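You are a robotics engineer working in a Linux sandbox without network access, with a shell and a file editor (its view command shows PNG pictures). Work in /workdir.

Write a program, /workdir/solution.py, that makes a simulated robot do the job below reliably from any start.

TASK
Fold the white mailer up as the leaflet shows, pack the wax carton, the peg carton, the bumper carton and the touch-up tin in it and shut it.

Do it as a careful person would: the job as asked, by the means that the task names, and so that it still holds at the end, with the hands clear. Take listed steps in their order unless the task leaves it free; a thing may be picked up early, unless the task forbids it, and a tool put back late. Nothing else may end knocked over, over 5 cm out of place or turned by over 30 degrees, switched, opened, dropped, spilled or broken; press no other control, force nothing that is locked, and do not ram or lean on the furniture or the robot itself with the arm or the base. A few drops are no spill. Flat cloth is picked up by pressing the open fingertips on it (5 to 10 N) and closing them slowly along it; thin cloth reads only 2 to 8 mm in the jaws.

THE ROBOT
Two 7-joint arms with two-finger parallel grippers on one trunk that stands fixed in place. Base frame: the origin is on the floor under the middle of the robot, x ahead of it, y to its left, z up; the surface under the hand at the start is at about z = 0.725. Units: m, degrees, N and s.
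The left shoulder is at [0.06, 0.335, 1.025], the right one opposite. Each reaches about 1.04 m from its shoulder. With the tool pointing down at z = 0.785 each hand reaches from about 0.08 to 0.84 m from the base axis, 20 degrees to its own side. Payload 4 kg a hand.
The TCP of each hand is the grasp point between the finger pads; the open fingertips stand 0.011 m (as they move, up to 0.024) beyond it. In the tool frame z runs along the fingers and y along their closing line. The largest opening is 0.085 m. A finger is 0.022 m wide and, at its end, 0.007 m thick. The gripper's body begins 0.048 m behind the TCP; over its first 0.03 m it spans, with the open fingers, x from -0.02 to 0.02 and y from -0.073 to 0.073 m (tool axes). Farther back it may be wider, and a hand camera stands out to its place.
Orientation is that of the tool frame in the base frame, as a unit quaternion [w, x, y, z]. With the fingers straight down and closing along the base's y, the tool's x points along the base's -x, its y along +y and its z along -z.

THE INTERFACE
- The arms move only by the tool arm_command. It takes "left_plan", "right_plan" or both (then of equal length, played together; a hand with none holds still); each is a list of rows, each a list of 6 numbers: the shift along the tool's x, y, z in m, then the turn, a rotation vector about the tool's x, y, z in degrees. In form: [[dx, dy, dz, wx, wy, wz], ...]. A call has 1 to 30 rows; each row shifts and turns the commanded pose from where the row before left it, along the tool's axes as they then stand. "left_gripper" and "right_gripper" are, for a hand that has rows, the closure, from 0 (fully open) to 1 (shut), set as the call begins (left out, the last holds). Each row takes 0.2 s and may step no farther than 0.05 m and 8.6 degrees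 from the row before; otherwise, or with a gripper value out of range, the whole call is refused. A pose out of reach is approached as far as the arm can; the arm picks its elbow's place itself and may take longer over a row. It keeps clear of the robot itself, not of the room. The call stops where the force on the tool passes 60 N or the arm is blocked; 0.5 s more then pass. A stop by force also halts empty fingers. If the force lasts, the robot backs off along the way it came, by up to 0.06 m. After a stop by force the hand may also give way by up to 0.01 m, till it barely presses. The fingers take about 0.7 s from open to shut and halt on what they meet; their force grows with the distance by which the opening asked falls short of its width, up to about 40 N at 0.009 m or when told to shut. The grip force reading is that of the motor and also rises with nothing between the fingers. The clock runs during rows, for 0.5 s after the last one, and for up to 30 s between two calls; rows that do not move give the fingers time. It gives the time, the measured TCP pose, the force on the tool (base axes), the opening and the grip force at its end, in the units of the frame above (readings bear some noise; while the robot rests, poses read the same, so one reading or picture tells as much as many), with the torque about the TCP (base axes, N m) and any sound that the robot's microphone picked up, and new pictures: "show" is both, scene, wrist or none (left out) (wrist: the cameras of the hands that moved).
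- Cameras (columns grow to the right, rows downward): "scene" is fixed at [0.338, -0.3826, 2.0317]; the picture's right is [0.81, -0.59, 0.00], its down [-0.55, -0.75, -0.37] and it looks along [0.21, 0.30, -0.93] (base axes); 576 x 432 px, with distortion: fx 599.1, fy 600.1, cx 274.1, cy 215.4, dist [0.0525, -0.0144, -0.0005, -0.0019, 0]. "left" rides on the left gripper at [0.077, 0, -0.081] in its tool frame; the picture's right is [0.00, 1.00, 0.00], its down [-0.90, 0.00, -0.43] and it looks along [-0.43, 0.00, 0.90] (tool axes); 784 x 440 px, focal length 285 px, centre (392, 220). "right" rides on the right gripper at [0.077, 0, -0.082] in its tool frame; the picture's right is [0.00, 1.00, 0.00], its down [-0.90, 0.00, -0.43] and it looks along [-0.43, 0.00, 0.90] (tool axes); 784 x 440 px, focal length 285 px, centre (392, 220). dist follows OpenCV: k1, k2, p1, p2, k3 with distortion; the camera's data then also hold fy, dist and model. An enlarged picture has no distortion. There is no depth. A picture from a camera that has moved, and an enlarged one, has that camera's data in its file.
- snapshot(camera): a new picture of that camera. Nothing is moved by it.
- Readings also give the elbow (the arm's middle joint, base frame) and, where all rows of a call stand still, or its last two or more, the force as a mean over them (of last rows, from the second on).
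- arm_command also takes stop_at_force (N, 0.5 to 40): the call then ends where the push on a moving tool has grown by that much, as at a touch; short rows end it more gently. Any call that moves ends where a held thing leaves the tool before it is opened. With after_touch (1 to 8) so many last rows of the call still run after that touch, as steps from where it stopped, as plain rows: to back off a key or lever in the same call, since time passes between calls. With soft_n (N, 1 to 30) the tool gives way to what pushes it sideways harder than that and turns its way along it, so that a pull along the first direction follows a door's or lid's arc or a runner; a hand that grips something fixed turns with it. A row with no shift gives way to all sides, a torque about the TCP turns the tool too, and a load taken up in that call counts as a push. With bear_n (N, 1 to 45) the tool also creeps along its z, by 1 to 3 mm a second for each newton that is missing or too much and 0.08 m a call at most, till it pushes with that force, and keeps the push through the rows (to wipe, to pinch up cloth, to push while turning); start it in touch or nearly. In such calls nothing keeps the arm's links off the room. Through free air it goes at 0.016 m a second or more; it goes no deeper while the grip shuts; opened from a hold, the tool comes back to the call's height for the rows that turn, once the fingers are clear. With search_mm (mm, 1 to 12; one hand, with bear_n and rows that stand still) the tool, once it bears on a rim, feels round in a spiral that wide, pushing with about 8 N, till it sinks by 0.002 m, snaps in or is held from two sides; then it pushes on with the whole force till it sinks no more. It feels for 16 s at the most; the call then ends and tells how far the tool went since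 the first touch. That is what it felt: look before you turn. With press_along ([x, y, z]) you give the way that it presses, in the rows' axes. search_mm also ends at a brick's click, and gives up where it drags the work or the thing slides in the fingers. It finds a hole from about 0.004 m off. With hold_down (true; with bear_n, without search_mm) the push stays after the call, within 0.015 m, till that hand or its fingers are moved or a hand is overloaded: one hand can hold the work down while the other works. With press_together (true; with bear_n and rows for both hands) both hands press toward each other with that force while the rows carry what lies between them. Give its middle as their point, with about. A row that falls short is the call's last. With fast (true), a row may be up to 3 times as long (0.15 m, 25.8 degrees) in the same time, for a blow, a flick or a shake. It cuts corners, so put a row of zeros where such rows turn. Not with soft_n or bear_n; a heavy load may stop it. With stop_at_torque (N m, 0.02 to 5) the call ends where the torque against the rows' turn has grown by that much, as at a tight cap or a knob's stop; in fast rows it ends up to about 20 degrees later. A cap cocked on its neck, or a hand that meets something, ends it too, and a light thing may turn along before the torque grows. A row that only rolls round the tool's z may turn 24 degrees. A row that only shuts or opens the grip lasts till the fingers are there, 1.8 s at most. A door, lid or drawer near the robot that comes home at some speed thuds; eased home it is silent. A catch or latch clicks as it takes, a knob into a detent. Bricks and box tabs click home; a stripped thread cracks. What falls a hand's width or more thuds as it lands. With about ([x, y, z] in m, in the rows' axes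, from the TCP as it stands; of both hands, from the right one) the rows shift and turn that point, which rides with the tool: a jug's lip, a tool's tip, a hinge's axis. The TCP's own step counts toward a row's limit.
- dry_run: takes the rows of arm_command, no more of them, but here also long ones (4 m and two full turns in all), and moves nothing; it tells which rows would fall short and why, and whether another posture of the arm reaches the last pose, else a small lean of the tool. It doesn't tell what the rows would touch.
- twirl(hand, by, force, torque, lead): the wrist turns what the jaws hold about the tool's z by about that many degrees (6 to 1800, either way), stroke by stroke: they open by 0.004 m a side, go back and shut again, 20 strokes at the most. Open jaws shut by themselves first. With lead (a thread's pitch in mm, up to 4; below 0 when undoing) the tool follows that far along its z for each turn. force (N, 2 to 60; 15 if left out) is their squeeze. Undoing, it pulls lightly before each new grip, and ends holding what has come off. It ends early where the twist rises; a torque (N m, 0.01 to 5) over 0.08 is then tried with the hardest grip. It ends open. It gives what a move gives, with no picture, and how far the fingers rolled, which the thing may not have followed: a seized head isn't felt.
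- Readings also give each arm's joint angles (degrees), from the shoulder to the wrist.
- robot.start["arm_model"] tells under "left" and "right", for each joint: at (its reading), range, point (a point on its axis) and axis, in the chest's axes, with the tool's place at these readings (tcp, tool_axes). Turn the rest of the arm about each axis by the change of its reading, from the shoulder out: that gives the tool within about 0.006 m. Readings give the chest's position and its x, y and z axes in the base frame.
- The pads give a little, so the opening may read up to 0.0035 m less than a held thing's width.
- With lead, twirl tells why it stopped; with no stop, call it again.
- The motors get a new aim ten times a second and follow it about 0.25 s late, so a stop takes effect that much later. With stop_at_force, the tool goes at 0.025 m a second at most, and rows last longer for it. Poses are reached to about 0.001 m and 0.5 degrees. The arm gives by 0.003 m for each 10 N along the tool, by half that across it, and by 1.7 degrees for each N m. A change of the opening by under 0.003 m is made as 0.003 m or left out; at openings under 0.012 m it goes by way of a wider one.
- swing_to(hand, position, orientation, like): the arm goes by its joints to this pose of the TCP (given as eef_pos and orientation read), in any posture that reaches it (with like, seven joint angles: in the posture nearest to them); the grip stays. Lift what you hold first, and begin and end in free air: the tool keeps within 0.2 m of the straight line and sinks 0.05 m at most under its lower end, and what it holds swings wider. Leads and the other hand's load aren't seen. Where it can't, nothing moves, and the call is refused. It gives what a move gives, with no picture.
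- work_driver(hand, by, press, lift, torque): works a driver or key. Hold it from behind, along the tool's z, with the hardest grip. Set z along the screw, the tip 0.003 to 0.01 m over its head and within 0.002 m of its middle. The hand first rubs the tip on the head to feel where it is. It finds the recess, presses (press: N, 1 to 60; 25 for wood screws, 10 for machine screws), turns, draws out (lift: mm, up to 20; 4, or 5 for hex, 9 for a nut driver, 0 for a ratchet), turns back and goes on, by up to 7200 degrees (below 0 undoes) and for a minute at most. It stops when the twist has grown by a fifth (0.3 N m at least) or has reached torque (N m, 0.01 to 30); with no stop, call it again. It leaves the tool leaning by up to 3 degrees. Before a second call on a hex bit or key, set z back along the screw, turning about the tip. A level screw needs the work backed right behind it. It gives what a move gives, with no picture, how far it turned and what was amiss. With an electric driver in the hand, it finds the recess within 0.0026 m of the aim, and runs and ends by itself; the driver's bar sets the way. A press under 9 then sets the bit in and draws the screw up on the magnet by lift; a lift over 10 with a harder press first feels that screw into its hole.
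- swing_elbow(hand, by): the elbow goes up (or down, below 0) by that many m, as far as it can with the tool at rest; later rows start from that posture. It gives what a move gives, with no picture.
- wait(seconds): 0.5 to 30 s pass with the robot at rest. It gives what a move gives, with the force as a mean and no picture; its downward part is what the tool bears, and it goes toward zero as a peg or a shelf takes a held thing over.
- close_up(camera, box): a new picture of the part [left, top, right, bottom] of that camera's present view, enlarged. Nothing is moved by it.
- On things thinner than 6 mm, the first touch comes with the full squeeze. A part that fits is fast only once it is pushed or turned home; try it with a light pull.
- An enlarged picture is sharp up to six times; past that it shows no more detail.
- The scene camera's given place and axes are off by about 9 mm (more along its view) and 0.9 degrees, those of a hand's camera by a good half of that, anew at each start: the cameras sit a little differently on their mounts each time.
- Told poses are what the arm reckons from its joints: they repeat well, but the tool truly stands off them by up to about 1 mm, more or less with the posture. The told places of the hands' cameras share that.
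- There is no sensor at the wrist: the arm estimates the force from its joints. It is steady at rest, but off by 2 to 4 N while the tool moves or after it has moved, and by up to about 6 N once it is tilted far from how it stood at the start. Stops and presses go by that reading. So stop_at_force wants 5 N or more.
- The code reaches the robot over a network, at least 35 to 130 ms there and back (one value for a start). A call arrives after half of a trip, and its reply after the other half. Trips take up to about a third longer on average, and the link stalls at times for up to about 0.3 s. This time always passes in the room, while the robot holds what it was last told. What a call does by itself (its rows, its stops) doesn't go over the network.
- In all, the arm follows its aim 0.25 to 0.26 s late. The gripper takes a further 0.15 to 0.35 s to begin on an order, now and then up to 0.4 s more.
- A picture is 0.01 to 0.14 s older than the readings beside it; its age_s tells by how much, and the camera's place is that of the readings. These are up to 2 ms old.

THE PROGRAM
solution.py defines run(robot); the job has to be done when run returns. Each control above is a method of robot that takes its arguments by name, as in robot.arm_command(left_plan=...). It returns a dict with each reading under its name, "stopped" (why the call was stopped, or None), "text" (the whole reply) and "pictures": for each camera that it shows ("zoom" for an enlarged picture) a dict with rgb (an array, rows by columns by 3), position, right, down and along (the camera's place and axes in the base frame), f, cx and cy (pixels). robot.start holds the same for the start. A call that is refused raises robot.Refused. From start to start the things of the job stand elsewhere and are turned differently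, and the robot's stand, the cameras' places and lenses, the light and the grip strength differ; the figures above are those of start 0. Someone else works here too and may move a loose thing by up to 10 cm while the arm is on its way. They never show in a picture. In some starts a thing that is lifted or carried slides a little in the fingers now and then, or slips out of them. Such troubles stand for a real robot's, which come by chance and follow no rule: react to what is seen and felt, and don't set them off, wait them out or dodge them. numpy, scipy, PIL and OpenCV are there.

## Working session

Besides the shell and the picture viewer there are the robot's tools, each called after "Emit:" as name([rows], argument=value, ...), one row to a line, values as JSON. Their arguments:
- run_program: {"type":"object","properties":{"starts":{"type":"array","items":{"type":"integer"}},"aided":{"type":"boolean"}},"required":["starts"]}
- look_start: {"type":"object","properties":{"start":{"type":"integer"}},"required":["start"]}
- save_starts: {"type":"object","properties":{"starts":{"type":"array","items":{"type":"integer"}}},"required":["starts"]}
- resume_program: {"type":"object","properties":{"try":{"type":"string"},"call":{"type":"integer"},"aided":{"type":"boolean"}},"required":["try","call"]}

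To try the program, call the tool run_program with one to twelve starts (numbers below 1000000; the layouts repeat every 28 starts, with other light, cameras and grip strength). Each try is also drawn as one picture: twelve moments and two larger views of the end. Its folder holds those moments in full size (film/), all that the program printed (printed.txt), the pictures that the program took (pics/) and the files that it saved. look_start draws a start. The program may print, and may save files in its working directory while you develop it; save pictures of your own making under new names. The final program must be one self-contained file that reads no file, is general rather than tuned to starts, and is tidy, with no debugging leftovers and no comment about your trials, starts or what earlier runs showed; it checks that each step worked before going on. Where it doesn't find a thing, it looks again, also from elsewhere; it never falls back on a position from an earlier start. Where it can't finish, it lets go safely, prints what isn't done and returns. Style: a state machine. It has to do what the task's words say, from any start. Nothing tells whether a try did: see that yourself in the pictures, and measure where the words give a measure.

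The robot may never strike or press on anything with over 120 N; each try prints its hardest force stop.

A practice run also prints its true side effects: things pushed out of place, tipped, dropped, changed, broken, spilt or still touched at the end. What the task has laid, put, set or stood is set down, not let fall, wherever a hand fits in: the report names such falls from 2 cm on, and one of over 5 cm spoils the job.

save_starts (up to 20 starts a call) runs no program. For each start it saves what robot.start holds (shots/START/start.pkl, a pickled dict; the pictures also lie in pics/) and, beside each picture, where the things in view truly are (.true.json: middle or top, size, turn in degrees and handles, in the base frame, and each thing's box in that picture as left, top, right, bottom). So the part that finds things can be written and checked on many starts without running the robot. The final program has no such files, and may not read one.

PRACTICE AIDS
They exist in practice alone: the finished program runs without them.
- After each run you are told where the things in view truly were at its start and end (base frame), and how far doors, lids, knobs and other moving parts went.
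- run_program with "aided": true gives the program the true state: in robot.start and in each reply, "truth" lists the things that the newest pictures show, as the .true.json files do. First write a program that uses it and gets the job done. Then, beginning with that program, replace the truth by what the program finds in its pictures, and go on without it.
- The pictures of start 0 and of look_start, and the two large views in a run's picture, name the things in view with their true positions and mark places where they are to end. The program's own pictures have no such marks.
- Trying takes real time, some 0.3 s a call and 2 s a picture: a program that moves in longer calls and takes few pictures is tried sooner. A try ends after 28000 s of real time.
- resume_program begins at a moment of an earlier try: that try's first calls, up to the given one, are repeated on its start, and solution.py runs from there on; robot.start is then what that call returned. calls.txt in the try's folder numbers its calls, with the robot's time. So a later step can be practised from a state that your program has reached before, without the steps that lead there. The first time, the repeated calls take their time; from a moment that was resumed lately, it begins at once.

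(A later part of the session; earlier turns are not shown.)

```bash
cd /workdir/dev; cat core.py dbg.py dbg2.py model.py
```

```text
"""Fold the white mailer, pack the four things in it and shut it.  Lengths are in mm, angles in degrees."""
import collections
import contextlib
import math
import re
import numpy as np
import cv2
from scipy.optimize import minimize
from scipy.spatial.transform import Rotation

HANDS = ('left', 'right')
HAND_OF = {-1: 'left', 1: 'right'}
SHOULDER = {'left': (60, 335), 'right': (60, -335)}
TABLE = 725.0
OPEN = 85.2


# ---------------------------------------------------------------- poses

def sin(a):
    return math.sin(math.radians(a))


def cos(a):
    return math.cos(math.radians(a))


def unit(v):
    v = np.asarray(v, float)
    return v / np.linalg.norm(v)


def spin(vector):
    """Rotation matrix of a rotation vector."""
    return cv2.Rodrigues(np.radians(np.asarray(vector, float)))[0]


def spin_of(R):
    """Rotation vector of a rotation matrix."""
    return np.degrees(Rotation.from_matrix(R).as_rotvec())


def pose(p=(0, 0, 0), R=np.eye(3)):
    T = np.eye(4)
    T[:3, :3], T[:3, 3] = R, p
    return T


def apply(T, points):
    return np.asarray(points, float) @ T[:3, :3].T + T[:3, 3]


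def shifted(T, by):
    return pose(by) @ T


def raised(T, by):
    return shifted(T, (0, 0, by))


def backed(T, by):
    """The tool pose T drawn back along its fingers."""
    return T @ pose((0, 0, -by))


def axes(z, x):
    """Tool axes with the fingers along z and the camera's side as near to x as can be."""
    z = unit(z)
    x = unit(np.asarray(x, float) - z * (z @ np.asarray(x, float)))
    return np.column_stack([x, np.cross(z, x), z])


def heading(azimuth):
    return np.array([cos(azimuth), sin(azimuth), 0.0])


def leaning(tilt, toward, camera):
    """Axes of a hand that stands upright with its camera toward one azimuth and then leans toward another."""
    return spin(tilt * heading(toward + 90)) @ axes((0, 0, -1), heading(camera))


def placed(R, point, part):
    """Tool pose with axes R that has `part` (tool frame) at `point`."""
    return pose(np.asarray(point, float) - R @ np.asarray(part, float), R)


def mirrored(T, side):
    """A tool pose made for the mailer's right side (1), for either side."""
    return T if side > 0 else np.diag([-1., 1, 1, 1]) @ T @ np.diag([1., -1, 1, 1])


def row(A, B):
    return np.r_[A[:3, :3].T @ (B[:3, 3] - A[:3, 3]), spin_of(A[:3, :3].T @ B[:3, :3])]


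def offset(A, B):
    """How far apart two frames are, in mm and in degrees."""
    return np.linalg.norm(row(A, B).reshape(2, 3), axis=1)


def yaw_of(T):
    return math.degrees(math.atan2(T[1, 0], T[0, 0]))


def blend(A, B, share):
    r = row(A, B) * share
    return A @ pose(r[:3], spin(r[3:]))


def tip_reach(width):
    """How far the fingertips stand beyond the TCP at an opening."""
    return math.sqrt(57.5 ** 2 - (width / 2 - 5.6) ** 2) - 33.5


# ---------------------------------------------------------------- the arms

UPRIGHT = axes((0, 0, -1), (-1, 0, 0))


class Trouble(Exception):
    """A step did not go as it should."""


class Touch(Trouble):
    """A gentle move has met something."""


class GiveUp(Exception):
    """A step has been tried too often."""


class Arms:
    """Both arms, moved through lists of tool poses in the base frame."""

    def __init__(self, robot):
        self.robot = robot
        self.reading = robot.start
        self.aim = {hand: self.pose(hand) for hand in HANDS}
        self.clicks = 0
        self.load = None

    def call(self, control, **arguments):
        try:
            reply = getattr(self.robot, control)(**arguments)
        except self.robot.Refused as refusal:
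            raise Trouble(str(refusal))
        self.clicks += (reply.get('heard') or '').count('click')
        return reply

    def picture(self, hand):
        return self.call('snapshot', camera=hand)['pictures'][hand]

    def pose(self, hand):
        w, x, y, z = self.reading[hand + '_orientation']
        return pose(np.array(self.reading[hand + '_eef_pos']) * 1000, Rotation.from_quat([x, y, z, w]).as_matrix())

    def width(self, hand):
        return self.reading[hand + '_grip_width'] * 1000

    def force(self, hand):
        return np.array(self.reading[hand + '_ft_force'])

    def check_load(self):
        """A load is (hand, width, where it was taken); the fingers close further once it has left them."""
        if self.load and ('left the tool' in self.reading['text'] or self.width(self.load[0]) < self.load[1] - 4):
            self.load, self.aim = None, {hand: self.pose(hand) for hand in HANDS}
            raise Trouble('the load is not in the fingers')

    def follow(self, paths, step=40, turn=8, widths=None, rest=0, **options):
        """Take each hand of `paths` through its poses; both hands keep in step."""
        ways = {hand: [self.aim[hand]] for hand in paths}
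        for i in range(max(map(len, paths.values()))):
            legs = {hand: (ways[hand][-1], path[min(i, len(path) - 1)]) for hand, path in paths.items()}
            sizes = [offset(*leg) / (step, turn) for leg in legs.values()]
            count = max(1, math.ceil(np.max(sizes) - 1e-6))
            for hand, leg in legs.items():
                ways[hand] += [blend(*leg, (j + 1) / count) for j in range(count)]
        for way in ways.values():
            way += [way[-1]] * rest
        grips = {hand + '_gripper': float(np.clip(1 - width / OPEN, 0, 1)) for hand, width in (widths or {}).items()}
        done = 0
        while done < len(way) - 1:
            parts = {hand: [self.aim[hand]] + way[done + 1:done + 31] for hand, way in ways.items()}
            plans = {hand + '_plan': [(row(A, B) * [.001, .001, .001, 1, 1, 1]).tolist() for A, B in zip(part, part[1:])]
                     for hand, part in parts.items()}
            self.reading = self.call('arm_command', **plans, **grips, **options)
            self.check_load()
            short = re.search(r'out of reach.*', self.reading['text'])
            grips, stopped = {}, self.reading['stopped'] or short and short.group()
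            if not stopped:
                self.aim.update({hand: part[-1] for hand, part in parts.items()})
                done += 30
                continue
            idle = {hand: [T] for hand, T in self.aim.items() if hand not in paths}
            self.aim = {hand: self.pose(hand) for hand in HANDS}
            log('STOP', stopped[:80])
            if idle:
                self.follow(idle, step=12)
            if 'left the tool' not in stopped:
                raise (Touch if 'as was asked' in stopped else Trouble)(stopped)
            rows = int(re.search(r'row (\d+)', stopped).group(1))
            rest = {hand: way[min(done + rows, len(way) - 1):] for hand, way in ways.items()}
            self.follow(rest, min(step + 1, 49), min(turn + .4, 8.55), **options)
            return

    def move(self, hand, *path, width=None, **options):
        self.follow({hand: path}, widths=None if width is None else {hand: width}, **options)

    def travel(self, goals, **options):
        """Go through free air, turning each hand the way round that its wrist allows."""
        ends = {hand: (self.tilt_and_yaw(hand, self.aim[hand]), self.tilt_and_yaw(hand, T)) for hand, T in goals.items()}
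        count = max(math.ceil(max(np.linalg.norm(goals[hand][:3, 3] - self.aim[hand][:3, 3]) / 45,
                                  (abs(b[3] - a[3]) + np.linalg.norm(b[:3] - a[:3])) / 8.4, 1))
                    for hand, (a, b) in ends.items())
        paths = {hand: [] for hand in goals}
        for hand, (a, b) in ends.items():
            start, goal = self.aim[hand][:3, 3], goals[hand][:3, 3]
            for share in np.arange(1, count + 1) / count:
                turn = a + (b - a) * share
                paths[hand].append(pose(start + (goal - start) * share, spin(turn[:3]) @ spin((0, 0, turn[3])) @ UPRIGHT))
        self.follow(paths, step=49, turn=8.5, **options)
        for hand in goals:
            miss = offset(self.aim[hand], self.pose(hand))
            if miss[0] > 2.2: log('MISS', hand, miss)
            if miss[0] > 6 or miss[1] > 2.5:
                self.aim[hand] = self.pose(hand)
                raise Trouble(f'the {hand} hand did not reach its place')
            self.aim[hand] = shifted(self.aim[hand], (self.pose(hand) - self.aim[hand])[:3, 3] / 2)

    def swing(self, hand, T, posture):
        x, y, z, w = Rotation.from_matrix(T[:3, :3]).as_quat()
        self.reading = self.call('swing_to', hand=hand, position=(T[:3, 3] / 1000).tolist(), orientation=[w, x, y, z], like=list(posture))
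        self.aim[hand] = self.pose(hand) if self.reading['stopped'] else T

    def unwind(self):
        """Bring both arms to the posture that `travel` counts on: elbows out, wrists wound the same way."""
        for hand in sorted(HANDS, key=lambda hand: abs(self.aim[hand][1, 3])):
            self.swing(hand, pose((450, SHOULDER[hand][1] * .8, 1050), UPRIGHT), (-15, 20, -40, 90, 15, 75, 150))

    def take_posture(self, goals, posture):
        """Travel with open hands, and set an arm right that has not arrived, or not with its joints near `posture`."""
        with contextlib.suppress(Trouble):
            self.travel(goals, widths={hand: OPEN for hand in goals}, rest=1)
        for hand, T in goals.items():
            if max(offset(self.pose(hand), T)) > 4 or max(abs(np.subtract(self.reading[hand + '_joint angles'], posture))) > 50:
                log('   swing', hand, self.reading[hand + '_joint angles'])
                self.swing(hand, T, posture)
                self.move(hand, T, width=OPEN, rest=2)

    def withdraw(self):
        """Let go of the card and take both hands out of the way."""
        for hand in HANDS:
            T = self.pose(hand)
            for path, width in (([T], None), ([T], min(max(42, self.width(hand) + 8), OPEN)),
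                                ([backed(T, 60), raised(backed(T, 60), max(0, 900 - T[2, 3]))], None)):
                with contextlib.suppress(Trouble):
                    if T[2, 3] < 1000:
                        self.move(hand, *path, width=width, step=12, rest=1 + 2 * bool(width))

    @staticmethod
    def tilt_and_yaw(hand, T):
        z = T[:3, 2]
        across = np.cross((0, 0, -1), z)
        size = np.linalg.norm(across)
        tilt = across / max(size, 1e-9) * math.degrees(math.atan2(size, -z[2]))
        level = spin(-tilt) @ T[:3, :3] @ UPRIGHT.T
        least = -35 if hand == 'left' else -325
        return np.r_[tilt, (math.degrees(math.atan2(level[1, 0], level[0, 0])) - least) % 360 + least]

LOG=open('log.txt','w'); DATA=open('data.pk','wb'); OPT={}; WAS={}; STATE={'heard':''}; DBG={}; TRUE={}; RESUME={}
import pickle, json, time, traceback
np.set_printoptions(precision=1, suppress=True, linewidth=160)
def log(*a): print(*a,file=LOG,flush=True)
def short(n): return ''.join(w[0] for w in n.replace('white mailer ','').split()).upper()
def thing(r,n): return next((t for t in r.get('truth') or [] if t['name']==n),None)
def rep(tag):
    a=STATE['arms']; R=spin((0,0,90)); o=[]
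    for h in HANDS:
        lag=(R@(a.aim[h]-a.pose(h))[:3,3]).round().astype(int).tolist(); F=R@a.force(h)
        if a.pose(h)[2,3]<1000: o.append(f"{h[0]}:w{a.width(h):.1f}"+(f"/{a.reading[h+'_finger_force']:.0f}" if a.reading[h+'_finger_force']>3 else '')+(f" d{lag}" if max(map(abs,lag))>2 else '')+(f" F{F.round().astype(int).tolist()}" if np.linalg.norm(F)>6 else ''))
    if OPT.get('watch') and re.search(OPT['watch'],tag):
        r=a.robot._r.snapshot(camera='scene'); m=thing(r,'white mailer')
        ch={t['name'][13:]:t['now'] for t in r.get('truth') or [] if 'now' in t and abs(t['now']-WAS.get(t['name'][13:],0))>1.5}; WAS.update(ch)
        o.append('|| '+(f"{m['centre'][0]*1e3:.0f} {m['centre'][1]*1e3:.0f} {m['centre'][2]*1e3-726:.0f} {m['yaw']:.0f} " if m else '')+' '.join(f"{short(k)}={v:.0f}" for k,v in ch.items()))
    log('  %.0f'%a.reading['t'],tag,'|',*[x.replace(', ',',') for x in o],STATE['heard']); STATE['heard']=''
AIMS=open('aims.txt','w'); TRACE=open('trace.txt','w')
class Spy:
    def __init__(s,robot): s._r=robot; s.n=0
    def __getattr__(s,k):
        f=getattr(s._r,k)
        if k in('start','Refused'): return f
        def g(**a):
            r=f(**a); s.n+=1; STATE['heard']+=r.get('heard') or ''
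            if k=='snapshot':
                TRUE.update({t['name']:t for t in r.get('truth') or []}); A=STATE['arms']
                for c,p in r['pictures'].items(): pickle.dump(dict(tag=STATE.get('tag'),camera=c,t=A.reading['t'],truth=r.get('truth'),pic={x:v for x,v in p.items() if x!='rgb'},sum=int(p['rgb'].astype(int).sum()),tool={h:A.pose(h) for h in HANDS},width={h:A.width(h) for h in HANDS}),DATA); DATA.flush()
            if 'left_joint angles' in r:
                extra=[l for l in r['text'].split('\n') if not re.match(r'(left_|right_|t:|chest)',l)]
                print(s.n,r['t'],k[:5],*[h[0]+str(np.round(r[h+'_joint angles']).astype(int).tolist()).replace(' ','') for h in HANDS if h+'_plan' in a or k!='arm_command'],*extra,file=TRACE,flush=True)
            return r
        return g
_follow,_init=Arms.follow,Arms.__init__
def _f(self,*a,**k):
    _follow(self,*a,**k); print(json.dumps([self.reading['t'],{h:T.round(6).tolist() for h,T in self.aim.items()}]),file=AIMS,flush=True)
def _i(self,robot):
    _init(self,Spy(robot)); self.aim.update({h:np.array(T) for h,T in RESUME.items()}); STATE['arms']=self
Arms.follow,Arms.__init__=_f,_i


def _wrap(name):
    f=getattr(Eyes,name)
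    def g(self,*a,**k):
        STATE['n']=STATE.get('n',0)+1; STATE['tag']=f"{name} {STATE['n']}"+(' '+a[0].name if name=='find' else ''); TRUE.clear(); t0=time.process_time()
        try: return f(self,*a,**k)
        finally:
            A=self.arms; job=STATE['job']; o=[]
            if name!='find':
                ch={k:v for k,v in self.folds.items() if abs(v-WAS.get('e'+k,0))>3}; WAS.update({'e'+k:v for k,v in ch.items()})
                o+=['%.1f %.1f %.1f q%.2f/%d'%(*self.shape[:3],DBG.get('quality',0),DBG.get('fits',0))]+[f'{short(k)}={v:.0f}' for k,v in ch.items()]
                T={k[13:]:t['now'] for k,t in TRUE.items() if 'now' in t}
                for h in HANDS:
                    if h+' inner wall' in T: T[h+' inner wall']+=T.pop(h+' wall top',T[h+' inner wall'])
                if 'white mailer' in TRUE:
                    m=TRUE['white mailer']; o+=['| true %.0f %.0f %.0f'%(m['centre'][0]*1e3,m['centre'][1]*1e3,m['yaw'])]+[f'{short(k)}={v:.0f}' for k,v in T.items() if k in self.folds and abs(v-self.folds[k])>6]
            for it in self.items:
                if it.frame is None: o.append(it.name[:3]+' ?'); continue
                if np.linalg.norm(it.frame[:2,3]-WAS.get(it.name,0))>6:
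                    WAS[it.name]=it.frame[:2,3]; F=np.linalg.inv(self.frame)@it.frame if self.inside(it) else it.frame
                    o.append(it.name[:3]+'@'*bool(self.inside(it))+'(%.0f,%.0f,%.0f)'%(*F[:2,3],yaw_of(F)))
                t=TRUE.get(it.name)
                if t and (name!='find' or it is a[0]) and np.linalg.norm(it.frame[:2,3]-np.array(t['centre'][:2])*1e3)+abs(t['centre'][2]*1e3-726.5-it.size[2]/2)>8: o.append(f"TRUE {it.name[:3]}{(apply(np.linalg.inv(self.frame),np.array(t['centre'])*1e3)).round().astype(int).tolist()}{t['yaw']-self.shape[2]:.0f}/{t['tilt']}")
            if o: log('%.0f'%A.reading['t'],name.upper(),*o)
            pickle.dump(dict(t=A.reading['t'],state=job.state.__name__,shape=self.shape,lenses={h:(l.mount,l.white) for h,l in self.lenses.items()},items=[it.frame for it in self.items],
                             clear=[np.packbits(np.broadcast_to(c,(440,784))>.5) for c in self.clear],latched=job.latched,done=job.done,rolling=job.rolling,clicks=A.clicks),STATES); STATES.flush()
    setattr(Eyes,name,g)
STATES=open('states.pk','wb')
for _n in ('survey','look','find'): _wrap(_n)
_run,_jinit=run,Job.__init__
def _ji(self,robot):
    _jinit(self,robot); STATE['job']=self
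    if 'saved' in OPT:
        import base64,zlib; S=pickle.loads(zlib.decompress(base64.b64decode(OPT['saved']))); e=self.eyes
        e.shape=S['shape']; e.clear=[np.unpackbits(c).reshape(440,784).astype(np.float32) for c in S['clear']]
        for h in HANDS: e.lenses[h].mount[:],e.lenses[h].white[:]=S['lenses'][h]
        for it,F in zip(self.items,S['items']): it.frame=F
        self.done=S['done']; self.latched,self.rolling,self.arms.clicks=S['latched'],S['rolling'],S['clicks']; self.state=getattr(self,OPT.get('start',S['state']))
        if 'first' in OPT: OPT['first'](self)
Job.__init__=_ji
def run(robot):
    try: _run(robot); log('END',dict(STATE['job'].tries).get('troubles',0),'troubles, state',STATE['job'].state and STATE['job'].state.__name__)
    except Exception: log(traceback.format_exc()[-900:])

_move=Arms.move
def _mv(self,hand,*path,**k):
    D=OPT.get('drops'); job=STATE['job']
    if D and self.load and len(path)==2 and not k and job.state==job.pack:
        x=D.pop(next(i for i in job.items if i not in job.packed).name[:3],None)
        if x is not None:
            f=lambda T:abs(apply(np.linalg.inv(job.M),T[:3,3])[0]); A,B=path; T=blend(A,B,(f(A)-x)/(f(A)-f(B)))
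            _move(self,hand,A,T); w=self.load[1]; _move(self,hand,T,width=w+12,rest=2); log('DROPPED at',x); _move(self,hand,B,width=w-6,rest=2); return
    _move(self,hand,*path,**k)
Arms.move=_mv


# ---------------------------------------------------------------- the mailer

def box(x0, x1, y0, y1):
    return [(x0, y0), (x1, y0), (x1, y1), (x0, y1)]


def the_panels():
    """Each panel of the flat blank as (parent, point on its hinge, hinge's direction, outline); x is to the right, y toward the lid."""
    panels = {'base': (None, None, None, box(-108.3, 108.3, -66.6, 66.4)),
              'front wall': ('base', (0, -66.6), (-1, 0), box(-105, 105, -135, -66.6)),
              'back wall': ('base', (0, 66.4), (1, 0), box(-105, 105, 66.4, 134.3)),
              'lid': ('back wall', (0, 134.3), (1, 0), box(-97, 97, 134.3, 264)),
              'tuck flap': ('lid', (0, 264), (1, 0), [(-93, 264), (93, 264), (93, 304.5), (90, 315.5), (82, 323.5), (71, 326.6),
                                                      (-71, 326.6), (-82, 323.5), (-90, 315.5), (-93, 304.5)])}
    for side, name in HAND_OF.items():
        for part, parent, hinge, outline in (
                ('front ear', 'front wall', 105, [(105, -133), (143, -130.3), (168, -116.5), (168, -70), (105, -70)]),
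                ('back ear', 'back wall', 105, [(105, 70), (168, 70), (168, 116.5), (143, 130.3), (105, 133)]),
                ('lid wing', 'lid', 97, [(97, 137), (112, 140), (127, 150.5), (142, 168.5), (156.6, 192), (156.6, 237.3), (97, 258.5)]),
                ('outer wall', 'base', 108.3, box(108.3, 176.3, -68.3, 68.3)),
                ('wall top', f'{name} outer wall', 176.3, box(176.3, 183, -64.3, 64.3)),
                ('inner wall', f'{name} wall top', 183, [(183, -64.3), (250, -61.4), (250, 61.4), (183, 64.3)])):
            panels[f'{name} {part}'] = parent, (side * hinge, 0), (0, -side), [(side * x, y) for x, y in outline[::side]]
    return panels


PANELS = the_panels()


def panel_frames(M, folds):
    frames = {'base': M}
    for name, (parent, point, axis, _) in PANELS.items():
        if parent:
            frames[name] = frames[parent] @ placed(spin(np.r_[axis, 0] * folds[name]), (*point, 1.5), (*point, 1.5))
    return frames
```

```bash
cd /workdir/dev; cat f1.py f2.py
```

```text
# ---------------------------------------------------------------- fingers on card

UP = np.array([0, 0, 1.])


def pressing(R, width, point, normal, finger=0):
    """Pose with axes R whose fingertips (or the one on side `finger` of the tool's y) rest on a face at `point`."""
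    n = R.T @ normal
    middle, half = (finger * (width / 2 + 3.4), 3.4) if finger else (0, width / 2 + 6.8)
    return placed(R, point + normal * (11 * abs(n[0]) + half * abs(n[1])), (0, middle, tip_reach(width)))


def tip_at(R, point, width=0):
    return placed(R, point, (0, 0, tip_reach(width)))


class Edge:
    """A free edge of the flat blank, with poses in its frame: x inward, z up."""

    def __init__(self, M, point, inward, width=32, swapped=False):
        self.frame, self.width, self.swapped = M @ pose((*point, 0), spin((0, 0, inward))), width, swapped

    def corners(self, a, b, tilt=0):
        """The leading corners of the two fingertips at (inward, up) a and b."""
        du, dz = np.subtract(a, b) if self.swapped else np.subtract(b, a)
        y = unit((du, -math.sqrt((self.width + 6.8) ** 2 - du ** 2 - dz ** 2), dz))
        z = np.array([sin(tilt), 0, -cos(tilt)])
        z = unit(z - y * (y @ z))
        middle = ((a[0] + b[0]) / 2, 0, (a[1] + b[1]) / 2)
        return self.frame @ placed(np.column_stack([np.cross(y, z), y, z]), middle, (11, 0, tip_reach(self.width)))

    def above(self, height=120):
        return self.corners((-9, height), (-9, height))

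    def rocked(self, inward, tilt):
        return self.corners(*[(inward, .5 + 22 * sin(tilt))] * 2, tilt)

    def ramp(self, length, angle, tilt, bite):
        """The sides of the fingers carry the edge of a panel that is raised by `angle`."""
        reach = length - bite
        tip = (length - reach * cos(angle) - 1.5 * sin(angle) + 8 * sin(tilt),
               2.5 + reach * sin(angle) - 1.5 * cos(angle) - 8 * cos(tilt))
        return self.corners(tip, tip, tilt)

    def face(self, hinge, angle, radius, tilt):
        """The fingertips on the outside of a panel that turns about the hinge (inward, up)."""
        normal = np.array([-sin(angle), 0, -cos(angle)])
        point = (hinge[0], 0, hinge[1]) + radius * np.array([-cos(angle), 0, sin(angle)]) + 1.5 * normal
        return self.frame @ pressing(leaning(tilt, 180, 0), self.width, point, normal)


def take_edge(arms, hand, edge, bite):
    """One fingertip lifts the edge by friction, the other slips under it, and the hand rocks in."""
    at = edge.corners
    arms.move(hand, at((-7, 4), (-11, 5)), rest=1)
    arms.move(hand, at((-7, -1.5), (-11, 1)), rest=1); rep('table')
    arms.move(hand, at((bite, -1.5), (bite - 4, 1)), step=4, turn=6, rest=1); rep('bite')
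    arms.move(hand, at((bite, 5.5), (bite - 4, .5)), at((bite, 5.5), (bite, 0)), at((bite - 3, 5.5), (bite, 0)),
              at((bite - 2, 2.5), (bite, 2.5), 7), edge.rocked(bite + 1, 14), edge.rocked(bite + 3, 22), step=3, turn=4); rep('edge')


def pressed(hand, T, depth):
    """The aim that presses straight down at T: the arm's give makes the force, and it gives outward too."""
    return shifted(T, np.r_[unit(SHOULDER[hand] - T[:2, 3]) * .4, -1] * depth)


def hold(arms, hand, T, depth=22):
    arms.move(hand, raised(T, 3), rest=1)
    arms.move(hand, T, pressed(hand, T, depth), step=6, rest=1); rep('held')


def let_go(arms, hand, T, height=150):
    arms.move(hand, T, raised(T, 10), raised(T, height), step=25)


def holder(M, side, point, tilt):
    """Shut fingers on the card at `point`, leaning toward their own side, the camera looking across."""
    return M @ mirrored(pressing(leaning(tilt, 0, 180), 0, np.array([*point, 3.]), UP), side)


def leave_wall(arms, hand, back=110):
    T = arms.pose(hand)
    arms.move(hand, T, step=8)
    arms.move(hand, T, width=42, rest=3)
    arms.move(hand, backed(T, back), step=25); rep('left')


# ---------------------------------------------------------------- front and back walls, ears

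SHORT_RAMP = ((20, 28, 6), (25, 32, 6), (30, 35, 5), (40, 35, 5), (55, 35, 4))


def lid_frame(wall, lid=0):
    """Where the flat lid's points are once the back wall and the lid's own crease are folded."""
    hinge = lambda y, angle: pose((0, y, 1.5), spin((angle, 0, 0))) @ pose((0, -y, -1.5))
    return hinge(66.4, wall) @ hinge(134.3, lid)


def wing_grip(wall, lid, wing, push=0):
    """The right hand's grip on the lid's right wing at these three folds, pushed toward the lid's hinge."""
    return (lid_frame(wall, lid) @ pose((97, 216 - push, 1.5), spin((0, -wing, 0)))
            @ pose((62, 2, 0), axes((-cos(10), -sin(10), 0), (0, 1, 0))))


def lift_wing(arms, M):
    """Bend the lid's right wing off the table, as a handle for the back wall."""
    edge, length = Edge(M, (156.6, 215), 180, 26, True), 59.6
    H = holder(M, -1, (55, 190), 30)
    arms.travel({'left': raised(H, 150), 'right': edge.above()}, widths={'left': 0, 'right': edge.width})
    hold(arms, 'left', H, 26)
    take_edge(arms, 'right', edge, 5)
    arms.move('right', *[edge.ramp(length, *k) for k in SHORT_RAMP], step=4, turn=4)
    arms.move('right', *[edge.face((length, 1.5), angle, radius, 30) for angle, radius in
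                         ((60, 46), (70, 46), (80, 46), (92, 46), (92, 46), (70, 46), (45, 50), (45, 100))]); rep('wing')
    arms.move('right', raised(arms.aim['right'], 70))
    let_go(arms, 'left', H, 110)


def raise_back(arms, M, wing):
    """Swing the back wall well past upright by the lid's wing, so that it springs back to upright."""
    H = M @ pressing(leaning(25, -100, -90), 0, np.array([-50, -38, 3.]), UP)
    at = lambda *k: M @ wing_grip(*k)
    arms.travel({'left': raised(H, 60), 'right': backed(at(0, 0, wing), 50)}, widths={'left': 0, 'right': 50})
    hold(arms, 'left', H)
    arms.move('right', at(0, 0, wing), step=15)
    arms.move('right', at(0, 0, wing), width=0, rest=3); rep('shut')
    keys = np.array([(0, 0, wing, 0), (10, 0, 52, 0), (60, -4, 28, 0), (80, -10, 18, 4), (100, -20, 10, 8),
                     (120, -32, 5, 10), (140, -48, 5, 12), (163, -67, 5, 17)])
    crank = lambda t: at(t, *[np.interp(t, keys[:, 0], keys[:, i]) for i in (1, 2, 3)])
    arms.move('right', *map(crank, range(5, 81, 5)), step=20); rep('80')
    for t in (100, 120, 140, 163):
        arms.move('right', *map(crank, (t - 12, t - 8, t - 4, t)), step=20, rest=1); rep(f'{t}')
    arms.move('left', pressed('left', H, 14), step=6)
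    arms.move('right', *[at(*k) for k in np.linspace((160, -65, 5, 8), (100, -35, 10, 0), 10)], rest=1); rep('100')
    arms.move('right', *[at(*k) for k in np.linspace((100, -35, 10, 0), (98, 0, -20, 0), 6)], rest=1); rep('straight')
    arms.move('right', at(92, -10, -5), at(86, -17, 5))
    arms.move('left', pressed('left', H, 5), step=6)
    arms.move('right', at(86, -17, 5), width=60, rest=3)
    arms.move('right', backed(at(86, -17, 5), 70))
    arms.move('right', shifted(arms.aim['right'], M[:3, :3] @ (20, -150, 110)))
    let_go(arms, 'left', H, 110)


def raise_front(arms, M):
    edge, length = Edge(M, (-45, -135), 90), 68.4
    H = M @ pressing(spin((6, 0, 0)) @ leaning(22, 0, -90), 0, np.array([65, 22, 3.]), UP)
    arms.travel({'right': raised(H, 110), 'left': edge.above()}, widths={'left': edge.width, 'right': 0})
    hold(arms, 'right', H)
    take_edge(arms, 'left', edge, 8)
    arms.move('left', *[edge.ramp(length, *k) for k in SHORT_RAMP], step=4, turn=4)
    arc = lambda angle: edge.face((length, 1.5), angle, 55, np.interp(angle, [60, 120], [35, 20]))
    arms.move('left', *map(arc, range(60, 176, 5)), rest=5); rep('peak')
    arms.move('left', *map(arc, range(160, 69, -10)), edge.face((length, 1.5), 55, 60, 30))
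    arms.move('left', shifted(arms.aim['left'], M[:3, :3] @ (0, -30, 120)))
    let_go(arms, 'right', H, 110)


def ear_pose(M, side, end, angle):
    """The shut fingers low on the outside of an ear (end: -1 front, 1 back) that is folded by `angle`."""
    if angle < 0:
        point, normal = np.array([89 + 63 * cos(angle), end * (68.5 - 63 * sin(angle)), 13]), np.array([0., end, 0])
    else:
        normal = np.array([sin(angle), end * cos(angle), 0])
        point = np.array([105 + 47 * cos(angle), end * (67 - 47 * sin(angle)), 13]) + 1.5 * normal
    forward = np.interp(angle, [10, 60], [0, 16]) if end > 0 else 0
    R = spin((forward, 0, 0)) @ leaning(np.interp(angle, [0, 40, 90, 150], [52, 50, 32, 5]), 0, -90)
    return M @ mirrored(pressing(R, 0, point, normal), side)


def fold_ears(arms, M, side, ends):
    hand, other = HAND_OF[side], HAND_OF[-side]
    H = holder(M, -side, (215, 0), 25)
    arms.travel({other: raised(H, 130), hand: shifted(ear_pose(M, side, -1, 0), M[:3, :3] @ (side * 90, 30, 130))},
                widths={hand: 0, other: 0})
    hold(arms, other, H, 16)
    for end in ends:
        at = lambda angle: ear_pose(M, side, end, angle)
        start = shifted(at(-50), M[:3, :3] @ (0, end * 16, 0))
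        arms.travel({hand: shifted(start, M[:3, :3] @ (side * 70, 0, 30))})
        arms.move(hand, start, step=25)
        arms.move(hand, *map(at, range(-50, 161, 10)), step=15, rest=1); rep('peak')
        arms.move(hand, *map(at, range(150, 59, -15)), shifted(at(60), M[:3, :3] @ (side * 90, -end * 20, 40)))
    arms.move(hand, raised(arms.aim[hand], 90))
    let_go(arms, other, H, 130)


# ---------------------------------------------------------------- side walls

SIDE = 142.3
ROLL = [(90, 45, 24, 72), (100, 46, 18, 72), (110, 46, 13, 68), (120, 47, 9, 60), (130, 48, 5, 50),
        (140, 51, 2, 43), (150, 55, 0, 37), (160, 57, -3, 29), (170, 57, -4, 19), (180, 57, -3, 9.3)]


def roll_pose(wall, roll, radius, tilt, width):
    """One fingertip on the inner wall, rolled over the outer wall's top; the other outside the outer wall."""
    way = lambda a: np.array([cos(a), 0, sin(a)])
    normal = way(wall + roll - 90)
    point = (108.3, 8, 1.5) + 68 * way(wall) + 6.7 * way(wall + roll / 2) + radius * way(wall + roll) + 1.5 * normal
    R = leaning(tilt, 0, -90)
    return pressing(R, width, point, normal, -1 if R[0, 1] > 0 else 1)


def side_edge(M, side):
    return Edge(M, (side * 250.6, 0), 90 + 90 * side)


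def lift_side(arms, M, side):
    """Bend a side up to the ears and let it spring back half way."""
    hand, other, edge = HAND_OF[side], HAND_OF[-side], side_edge(M, side)
    H = holder(M, -side, (20, -5), 12)
    arms.travel({other: raised(H, 130), hand: edge.above(135)}, widths={other: 0, hand: edge.width})
    hold(arms, other, H)
    take_edge(arms, hand, edge, 5)
    arms.move(hand, *[edge.ramp(SIDE, *k) for k in
                      ((10, 20, 6), (14, 28, 5), (20, 35, 5), (30, 40, 5), (40, 45, 5), (50, 50, 6))], step=8, turn=5)
    face = lambda angle, radius=112: edge.face((SIDE, 1.5), angle, radius, 50)
    arms.move(hand, *map(face, (60, 70, 80, 92)), step=12, rest=1); rep('90')
    arms.move(hand, face(75), face(55), face(35, 135), face(33, 170), raised(face(33, 170), 90))
    let_go(arms, other, H, 130)


def draw_upright(arms, M, end, lean, press):
    """The right hand grips a right ear and swings it about the crease of its wall, which leans outward by `lean`."""
    T = M @ tip_at(leaning(10, -90 * end, -90), (105.3, end * 30, 32))
    hinge = M @ pose((0, end * 66.5, 1.5))
    swung = lambda angle, down=0: raised(hinge @ pose(R=spin((end * angle, 0, 0))) @ np.linalg.inv(hinge) @ T, -down)
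    arms.travel({'right': raised(swung(-lean), 90)}, widths={'right': 42})
    arms.move('right', swung(-lean), step=25, rest=1)
    arms.move('right', swung(-lean), width=0, rest=3); rep('ear')
    arms.move('right', swung(-lean / 2, 2), swung(4, 5), turn=4, rest=1); rep('swung')
    arms.move('right', swung(.5, press), rest=1); rep('upright')


def bend_side(arms, M, side):
    """Stand a half-raised side against the ears, crease its top and begin to roll it in."""
    hand, edge = HAND_OF[side], side_edge(M, side)
    face = lambda angle, radius, tilt=50: edge.face((SIDE, 1.5), angle, radius, tilt)
    arms.move(hand, face(30, 175), face(32, 118), face(45, 112), face(60, 112), face(70, 118), face(80, 122), face(90, 124),
              step=15, rest=1); rep('90')
    top = lambda angle: edge.face((SIDE + 1, 69.5), angle, 56, np.interp(angle, [90, 200], [50, 25]))
    arms.move(hand, *map(top, range(100, 201, 10)), step=12, rest=1); rep('200')
    arms.move(hand, *map(top, range(180, 119, -20)), face(70, 120, 45), face(45, 150, 40))
    at = lambda *k: M @ mirrored(roll_pose(*k), side)
    arms.travel({hand: shifted(at(45, 55, 45, 28, 72), M[:3, :3] @ (side * 35, 0, 10))}, widths={hand: 72})
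    arms.move(hand, *[at(*k, 45, 28, 72) for k in ((50, 58), (65, 62), (80, 66), (90, 72))], step=10, rest=1); rep('72')
    arms.move(hand, at(90, *ROLL[0]), at(90, *ROLL[1]), step=6, turn=5, rest=1)
    for k in ROLL[2:4]:
        arms.move(hand, at(90, *k), width=k[3], rest=1)
    rep('120')


def beside(M, side):
    return raised(side_edge(M, side).face((SIDE, 1.5), 30, 175, 50), 90)


def palm_pose(M, side, height):
    """The fingers astride a side wall, the palm over its top."""
    return M @ mirrored(tip_at(leaning(25, -90, -90), (105, 10, height), 10), side)


def seat_side(arms, M, side):
    """Roll the inner wall down and press the wall's top till the tabs click into their slots."""
    hand = HAND_OF[side]
    for k in ROLL[4:]:
        arms.move(hand, M @ mirrored(roll_pose(90, *k), side), width=k[3], rest=2); rep(f'{k[0]}')
    arms.move(hand, palm_pose(M, side, 20), turn=6, rest=1); rep('leant')
    for height in (12, 4, -4, -12):
        arms.move(hand, palm_pose(M, side, height), step=4, rest=1); rep(f'palm {height}')


def latch(arms, M, side):
    """Squeeze the side and press it down by turns, till both of its tabs have clicked."""
    for _ in range(3):
        if arms.clicks >= 2:
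            break
        for height, width in ((-12, 0), (10, 0), (10, 13), (-12, 13)):
            arms.move(HAND_OF[side], palm_pose(M, side, height), width=width, step=5, rest=2); rep(f'latch {height} {width}')


def grip_wall(arms, M, side, press=6):
    """Hold the box by a finished side wall."""
    hand = HAND_OF[side]
    T = M @ mirrored(tip_at(leaning(25, -90, -90), (105, -22, 42), 10), side)
    arms.travel({hand: backed(T, 80)}, widths={hand: 42})
    arms.move(hand, T, step=25, rest=1)
    arms.move(hand, T, width=0, rest=3)
    arms.move(hand, raised(T, -press), step=6, rest=1); rep('wall')


def roll_left(arms, M, back_lean):
    draw_upright(arms, M, 1, back_lean, 8)
    arms.travel({'left': beside(M, -1)}, widths={'left': 32})
    bend_side(arms, M, -1)
    seat_side(arms, M, -1)
    leave_wall(arms, 'right')
    latch(arms, M, -1)
    leave_wall(arms, 'left')


def roll_right(arms, M):
    arms.travel({'right': beside(M, 1)}, widths={'right': 32})
    grip_wall(arms, M, -1, 14)
    bend_side(arms, M, 1)
    seat_side(arms, M, 1)
    latch(arms, M, 1)
    leave_wall(arms, 'right')
    leave_wall(arms, 'left')


def press_side(arms, M, side):
    """Latch a side that stands rolled in."""
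    hand, T = HAND_OF[side], palm_pose(M, side, 20)
    arms.travel({hand: backed(T, 100)}, widths={hand: 60})
    arms.move(hand, T, step=20)
    arms.move(hand, T, width=9.3, rest=3)
    arms.move(hand, palm_pose(M, side, -12), step=4, rest=1); rep('palm')
    latch(arms, M, side)
    leave_wall(arms, hand)


def stand_front(arms, M, lean):
    draw_upright(arms, M, -1, lean, 3)
    leave_wall(arms, 'right')


# ---------------------------------------------------------------- the lid

def tuck_grip(side, lid, tuck, press=0):
    """A hand's grip on the tuck flap of the formed box, the camera toward its own side."""
    flap = lid_frame(90, lid) @ pose((42, 264 - press, 1.5), spin((tuck, 0, 0)))
    return mirrored(flap @ tip_at(axes((-sin(18), -cos(18), 0), (1, 0, 0)), (0, 20, 0)), side)


def take_tuck(arms, M, side, lid, tuck):
    """Hold the box by its other side, pinch the tuck flap and stand the lid upright."""
    hand = HAND_OF[side]
    at = lambda *k: M @ tuck_grip(side, *k)
    tuck = max(tuck, -lid * .6)
    T = at(lid, tuck)
    grip_wall(arms, M, -side)
    arms.travel({hand: backed(T, 85)}, widths={hand: 60})
    arms.move(hand, T, step=25, rest=1)
    arms.move(hand, T, width=0, rest=3); rep('pinched')
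    arms.move(hand, at(lid / 2, tuck / 2), at(0, 0), step=15, rest=1)


def wing_pose(M, side, angle):
    """The shut fingers on the outside of a wing of the upright lid."""
    lid = lid_frame(90, 0)
    normal = lid[:3, :3] @ (sin(angle), 0, -cos(angle))
    point = apply(lid, (97 + 46 * cos(angle), 215, 1.5 + 46 * sin(angle))) + 1.5 * normal
    R = spin((0, 0, np.interp(angle, [70, 160], [0, -28]))) @ leaning(50, 0, -90)
    return M @ mirrored(pressing(R, 0, point, normal), side)


def fold_wing(arms, M, side, lid, tuck):
    """One hand holds the lid upright while the other lays a wing flat on it, so that it springs back square."""
    hand, other = HAND_OF[side], HAND_OF[-side]
    take_tuck(arms, M, -side, lid, tuck)
    arms.move(other, M @ tuck_grip(-side, 0, 0, 8), step=8, rest=1); rep('upright')
    leave_wall(arms, hand)
    at = lambda angle: wing_pose(M, side, angle)
    outside = shifted(at(-20), M[:3, :3] @ (side * 50, 0, 25))
    arms.travel({hand: shifted(outside, M[:3, :3] @ (side * 30, -120, 30))}, widths={hand: 0})
    arms.move(hand, outside, *map(at, range(-20, 91, 10)), step=20, rest=1); rep('90')
    arms.move(hand, *map(at, np.linspace(100, 182, 9)), step=15, rest=2); rep('peak')
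    arms.move(hand, *map(at, range(165, 74, -15)), shifted(at(75), M[:3, :3] @ (side * 70, -40, 80)))
    T = M @ tuck_grip(-side, -12, 4)
    arms.move(other, M @ tuck_grip(-side, 0, 0), T, step=12)
    arms.move(other, T, width=60, rest=3)
    arms.move(other, backed(T, 85), step=25)


def bend_tuck(arms, M, lid, tuck):
    at = lambda *k: M @ tuck_grip(-1, *k)
    take_tuck(arms, M, -1, lid, tuck)
    arms.move('left', *[at(*k) for k in np.linspace((0, 0), (-45, 116), 16)], rest=2); rep('tuck')
    arms.move('left', *[at(*k) for k in np.linspace((-45, 116), (-12, 60), 8)], rest=1)
    arms.move('left', at(-12, 60), width=45, rest=3)
    arms.move('left', backed(at(-12, 60), 70))
    leave_wall(arms, 'right')


def lid_pose(lid, tuck, near, far):
    """One fingertip on the lid `near` its fold with the tuck flap, the other `far` down the flap; also their opening."""
    F = lid_frame(90, lid)
    a = apply(F, (0, 264 - near, 0))
    b = apply(F, (0, 264 + far * cos(tuck) + 1.5 * sin(tuck), 1.5 + far * sin(tuck) - 1.5 * cos(tuck)))
    width = np.linalg.norm(a - b)
    return tip_at(axes(np.cross(a - b, (1, 0, 0)), (-1, 0, 0)), (a + b) / 2, width), width


def hook_pose(lid, near, width, tilt=0):
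    """The open hand with its far fingertip on the lid, `near` the fold with the tuck flap."""
    R = leaning(tilt, -90, 180)
    return placed(R, apply(lid_frame(90, lid), (0, 264 - near, 0)), (0, np.sign(R[1, 1]) * width / 2, tip_reach(width)))


def hold_box(arms, M, side):
    """Press on the top of a side wall, the hand leaning out of the way; gives its pose."""
    hand, H = HAND_OF[side], M @ mirrored(placed(leaning(26, 0, 0), (109.8, -30, 71), (-4, 0, tip_reach(0))), side)
    arms.travel({hand: shifted(H, M[:3, :3] @ (side * 50, 0, 70))}, widths={hand: 0})
    arms.move(hand, raised(H, 25))
    hold(arms, hand, H, 14)
    return H


def shut_lid(arms, M, lid):
    """Draw the lid down, bend the tuck flap in behind the front wall and press the lid home."""
    H = hold_box(arms, M, 1)
    hook = lambda angle: M @ hook_pose(angle, 20, 84)
    behind = min(lid, -5) - 10
    arms.travel({'left': raised(hook(behind), 120)}, widths={'left': 84})
    arms.move('left', hook(behind), step=25); rep('behind')
    arms.move('left', *map(hook, np.linspace(behind, 45, 14)), step=15, rest=1); rep('45')
    arms.move('left', M @ hook_pose(45, 26, 84, -26), rest=1)
    arms.move('left', M @ hook_pose(45, 28, 52, -26), width=52, rest=2); rep('over')
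    for k in ((46, 60), (48, 78), (50, 97), (54, 116), (63, 116), (71, 110)):
        T, width = lid_pose(*k, 28, 30)
        arms.move('left', M @ T, width=width, rest=1); rep(f'{k[:2]} {width:.0f}')
    last = lambda angle: M @ hook_pose(angle, 32, 60, -6)
    arms.move('left', last(72), width=60, rest=1); rep('upright')
    arms.move('left', *map(last, (80, 86, 90)), step=8, rest=1); rep('down')
    arms.move('left', raised(last(90), -14), step=5, rest=2); rep('pressed')
    let_go(arms, 'left', last(90), 120)
    let_go(arms, 'right', H, 100)
```

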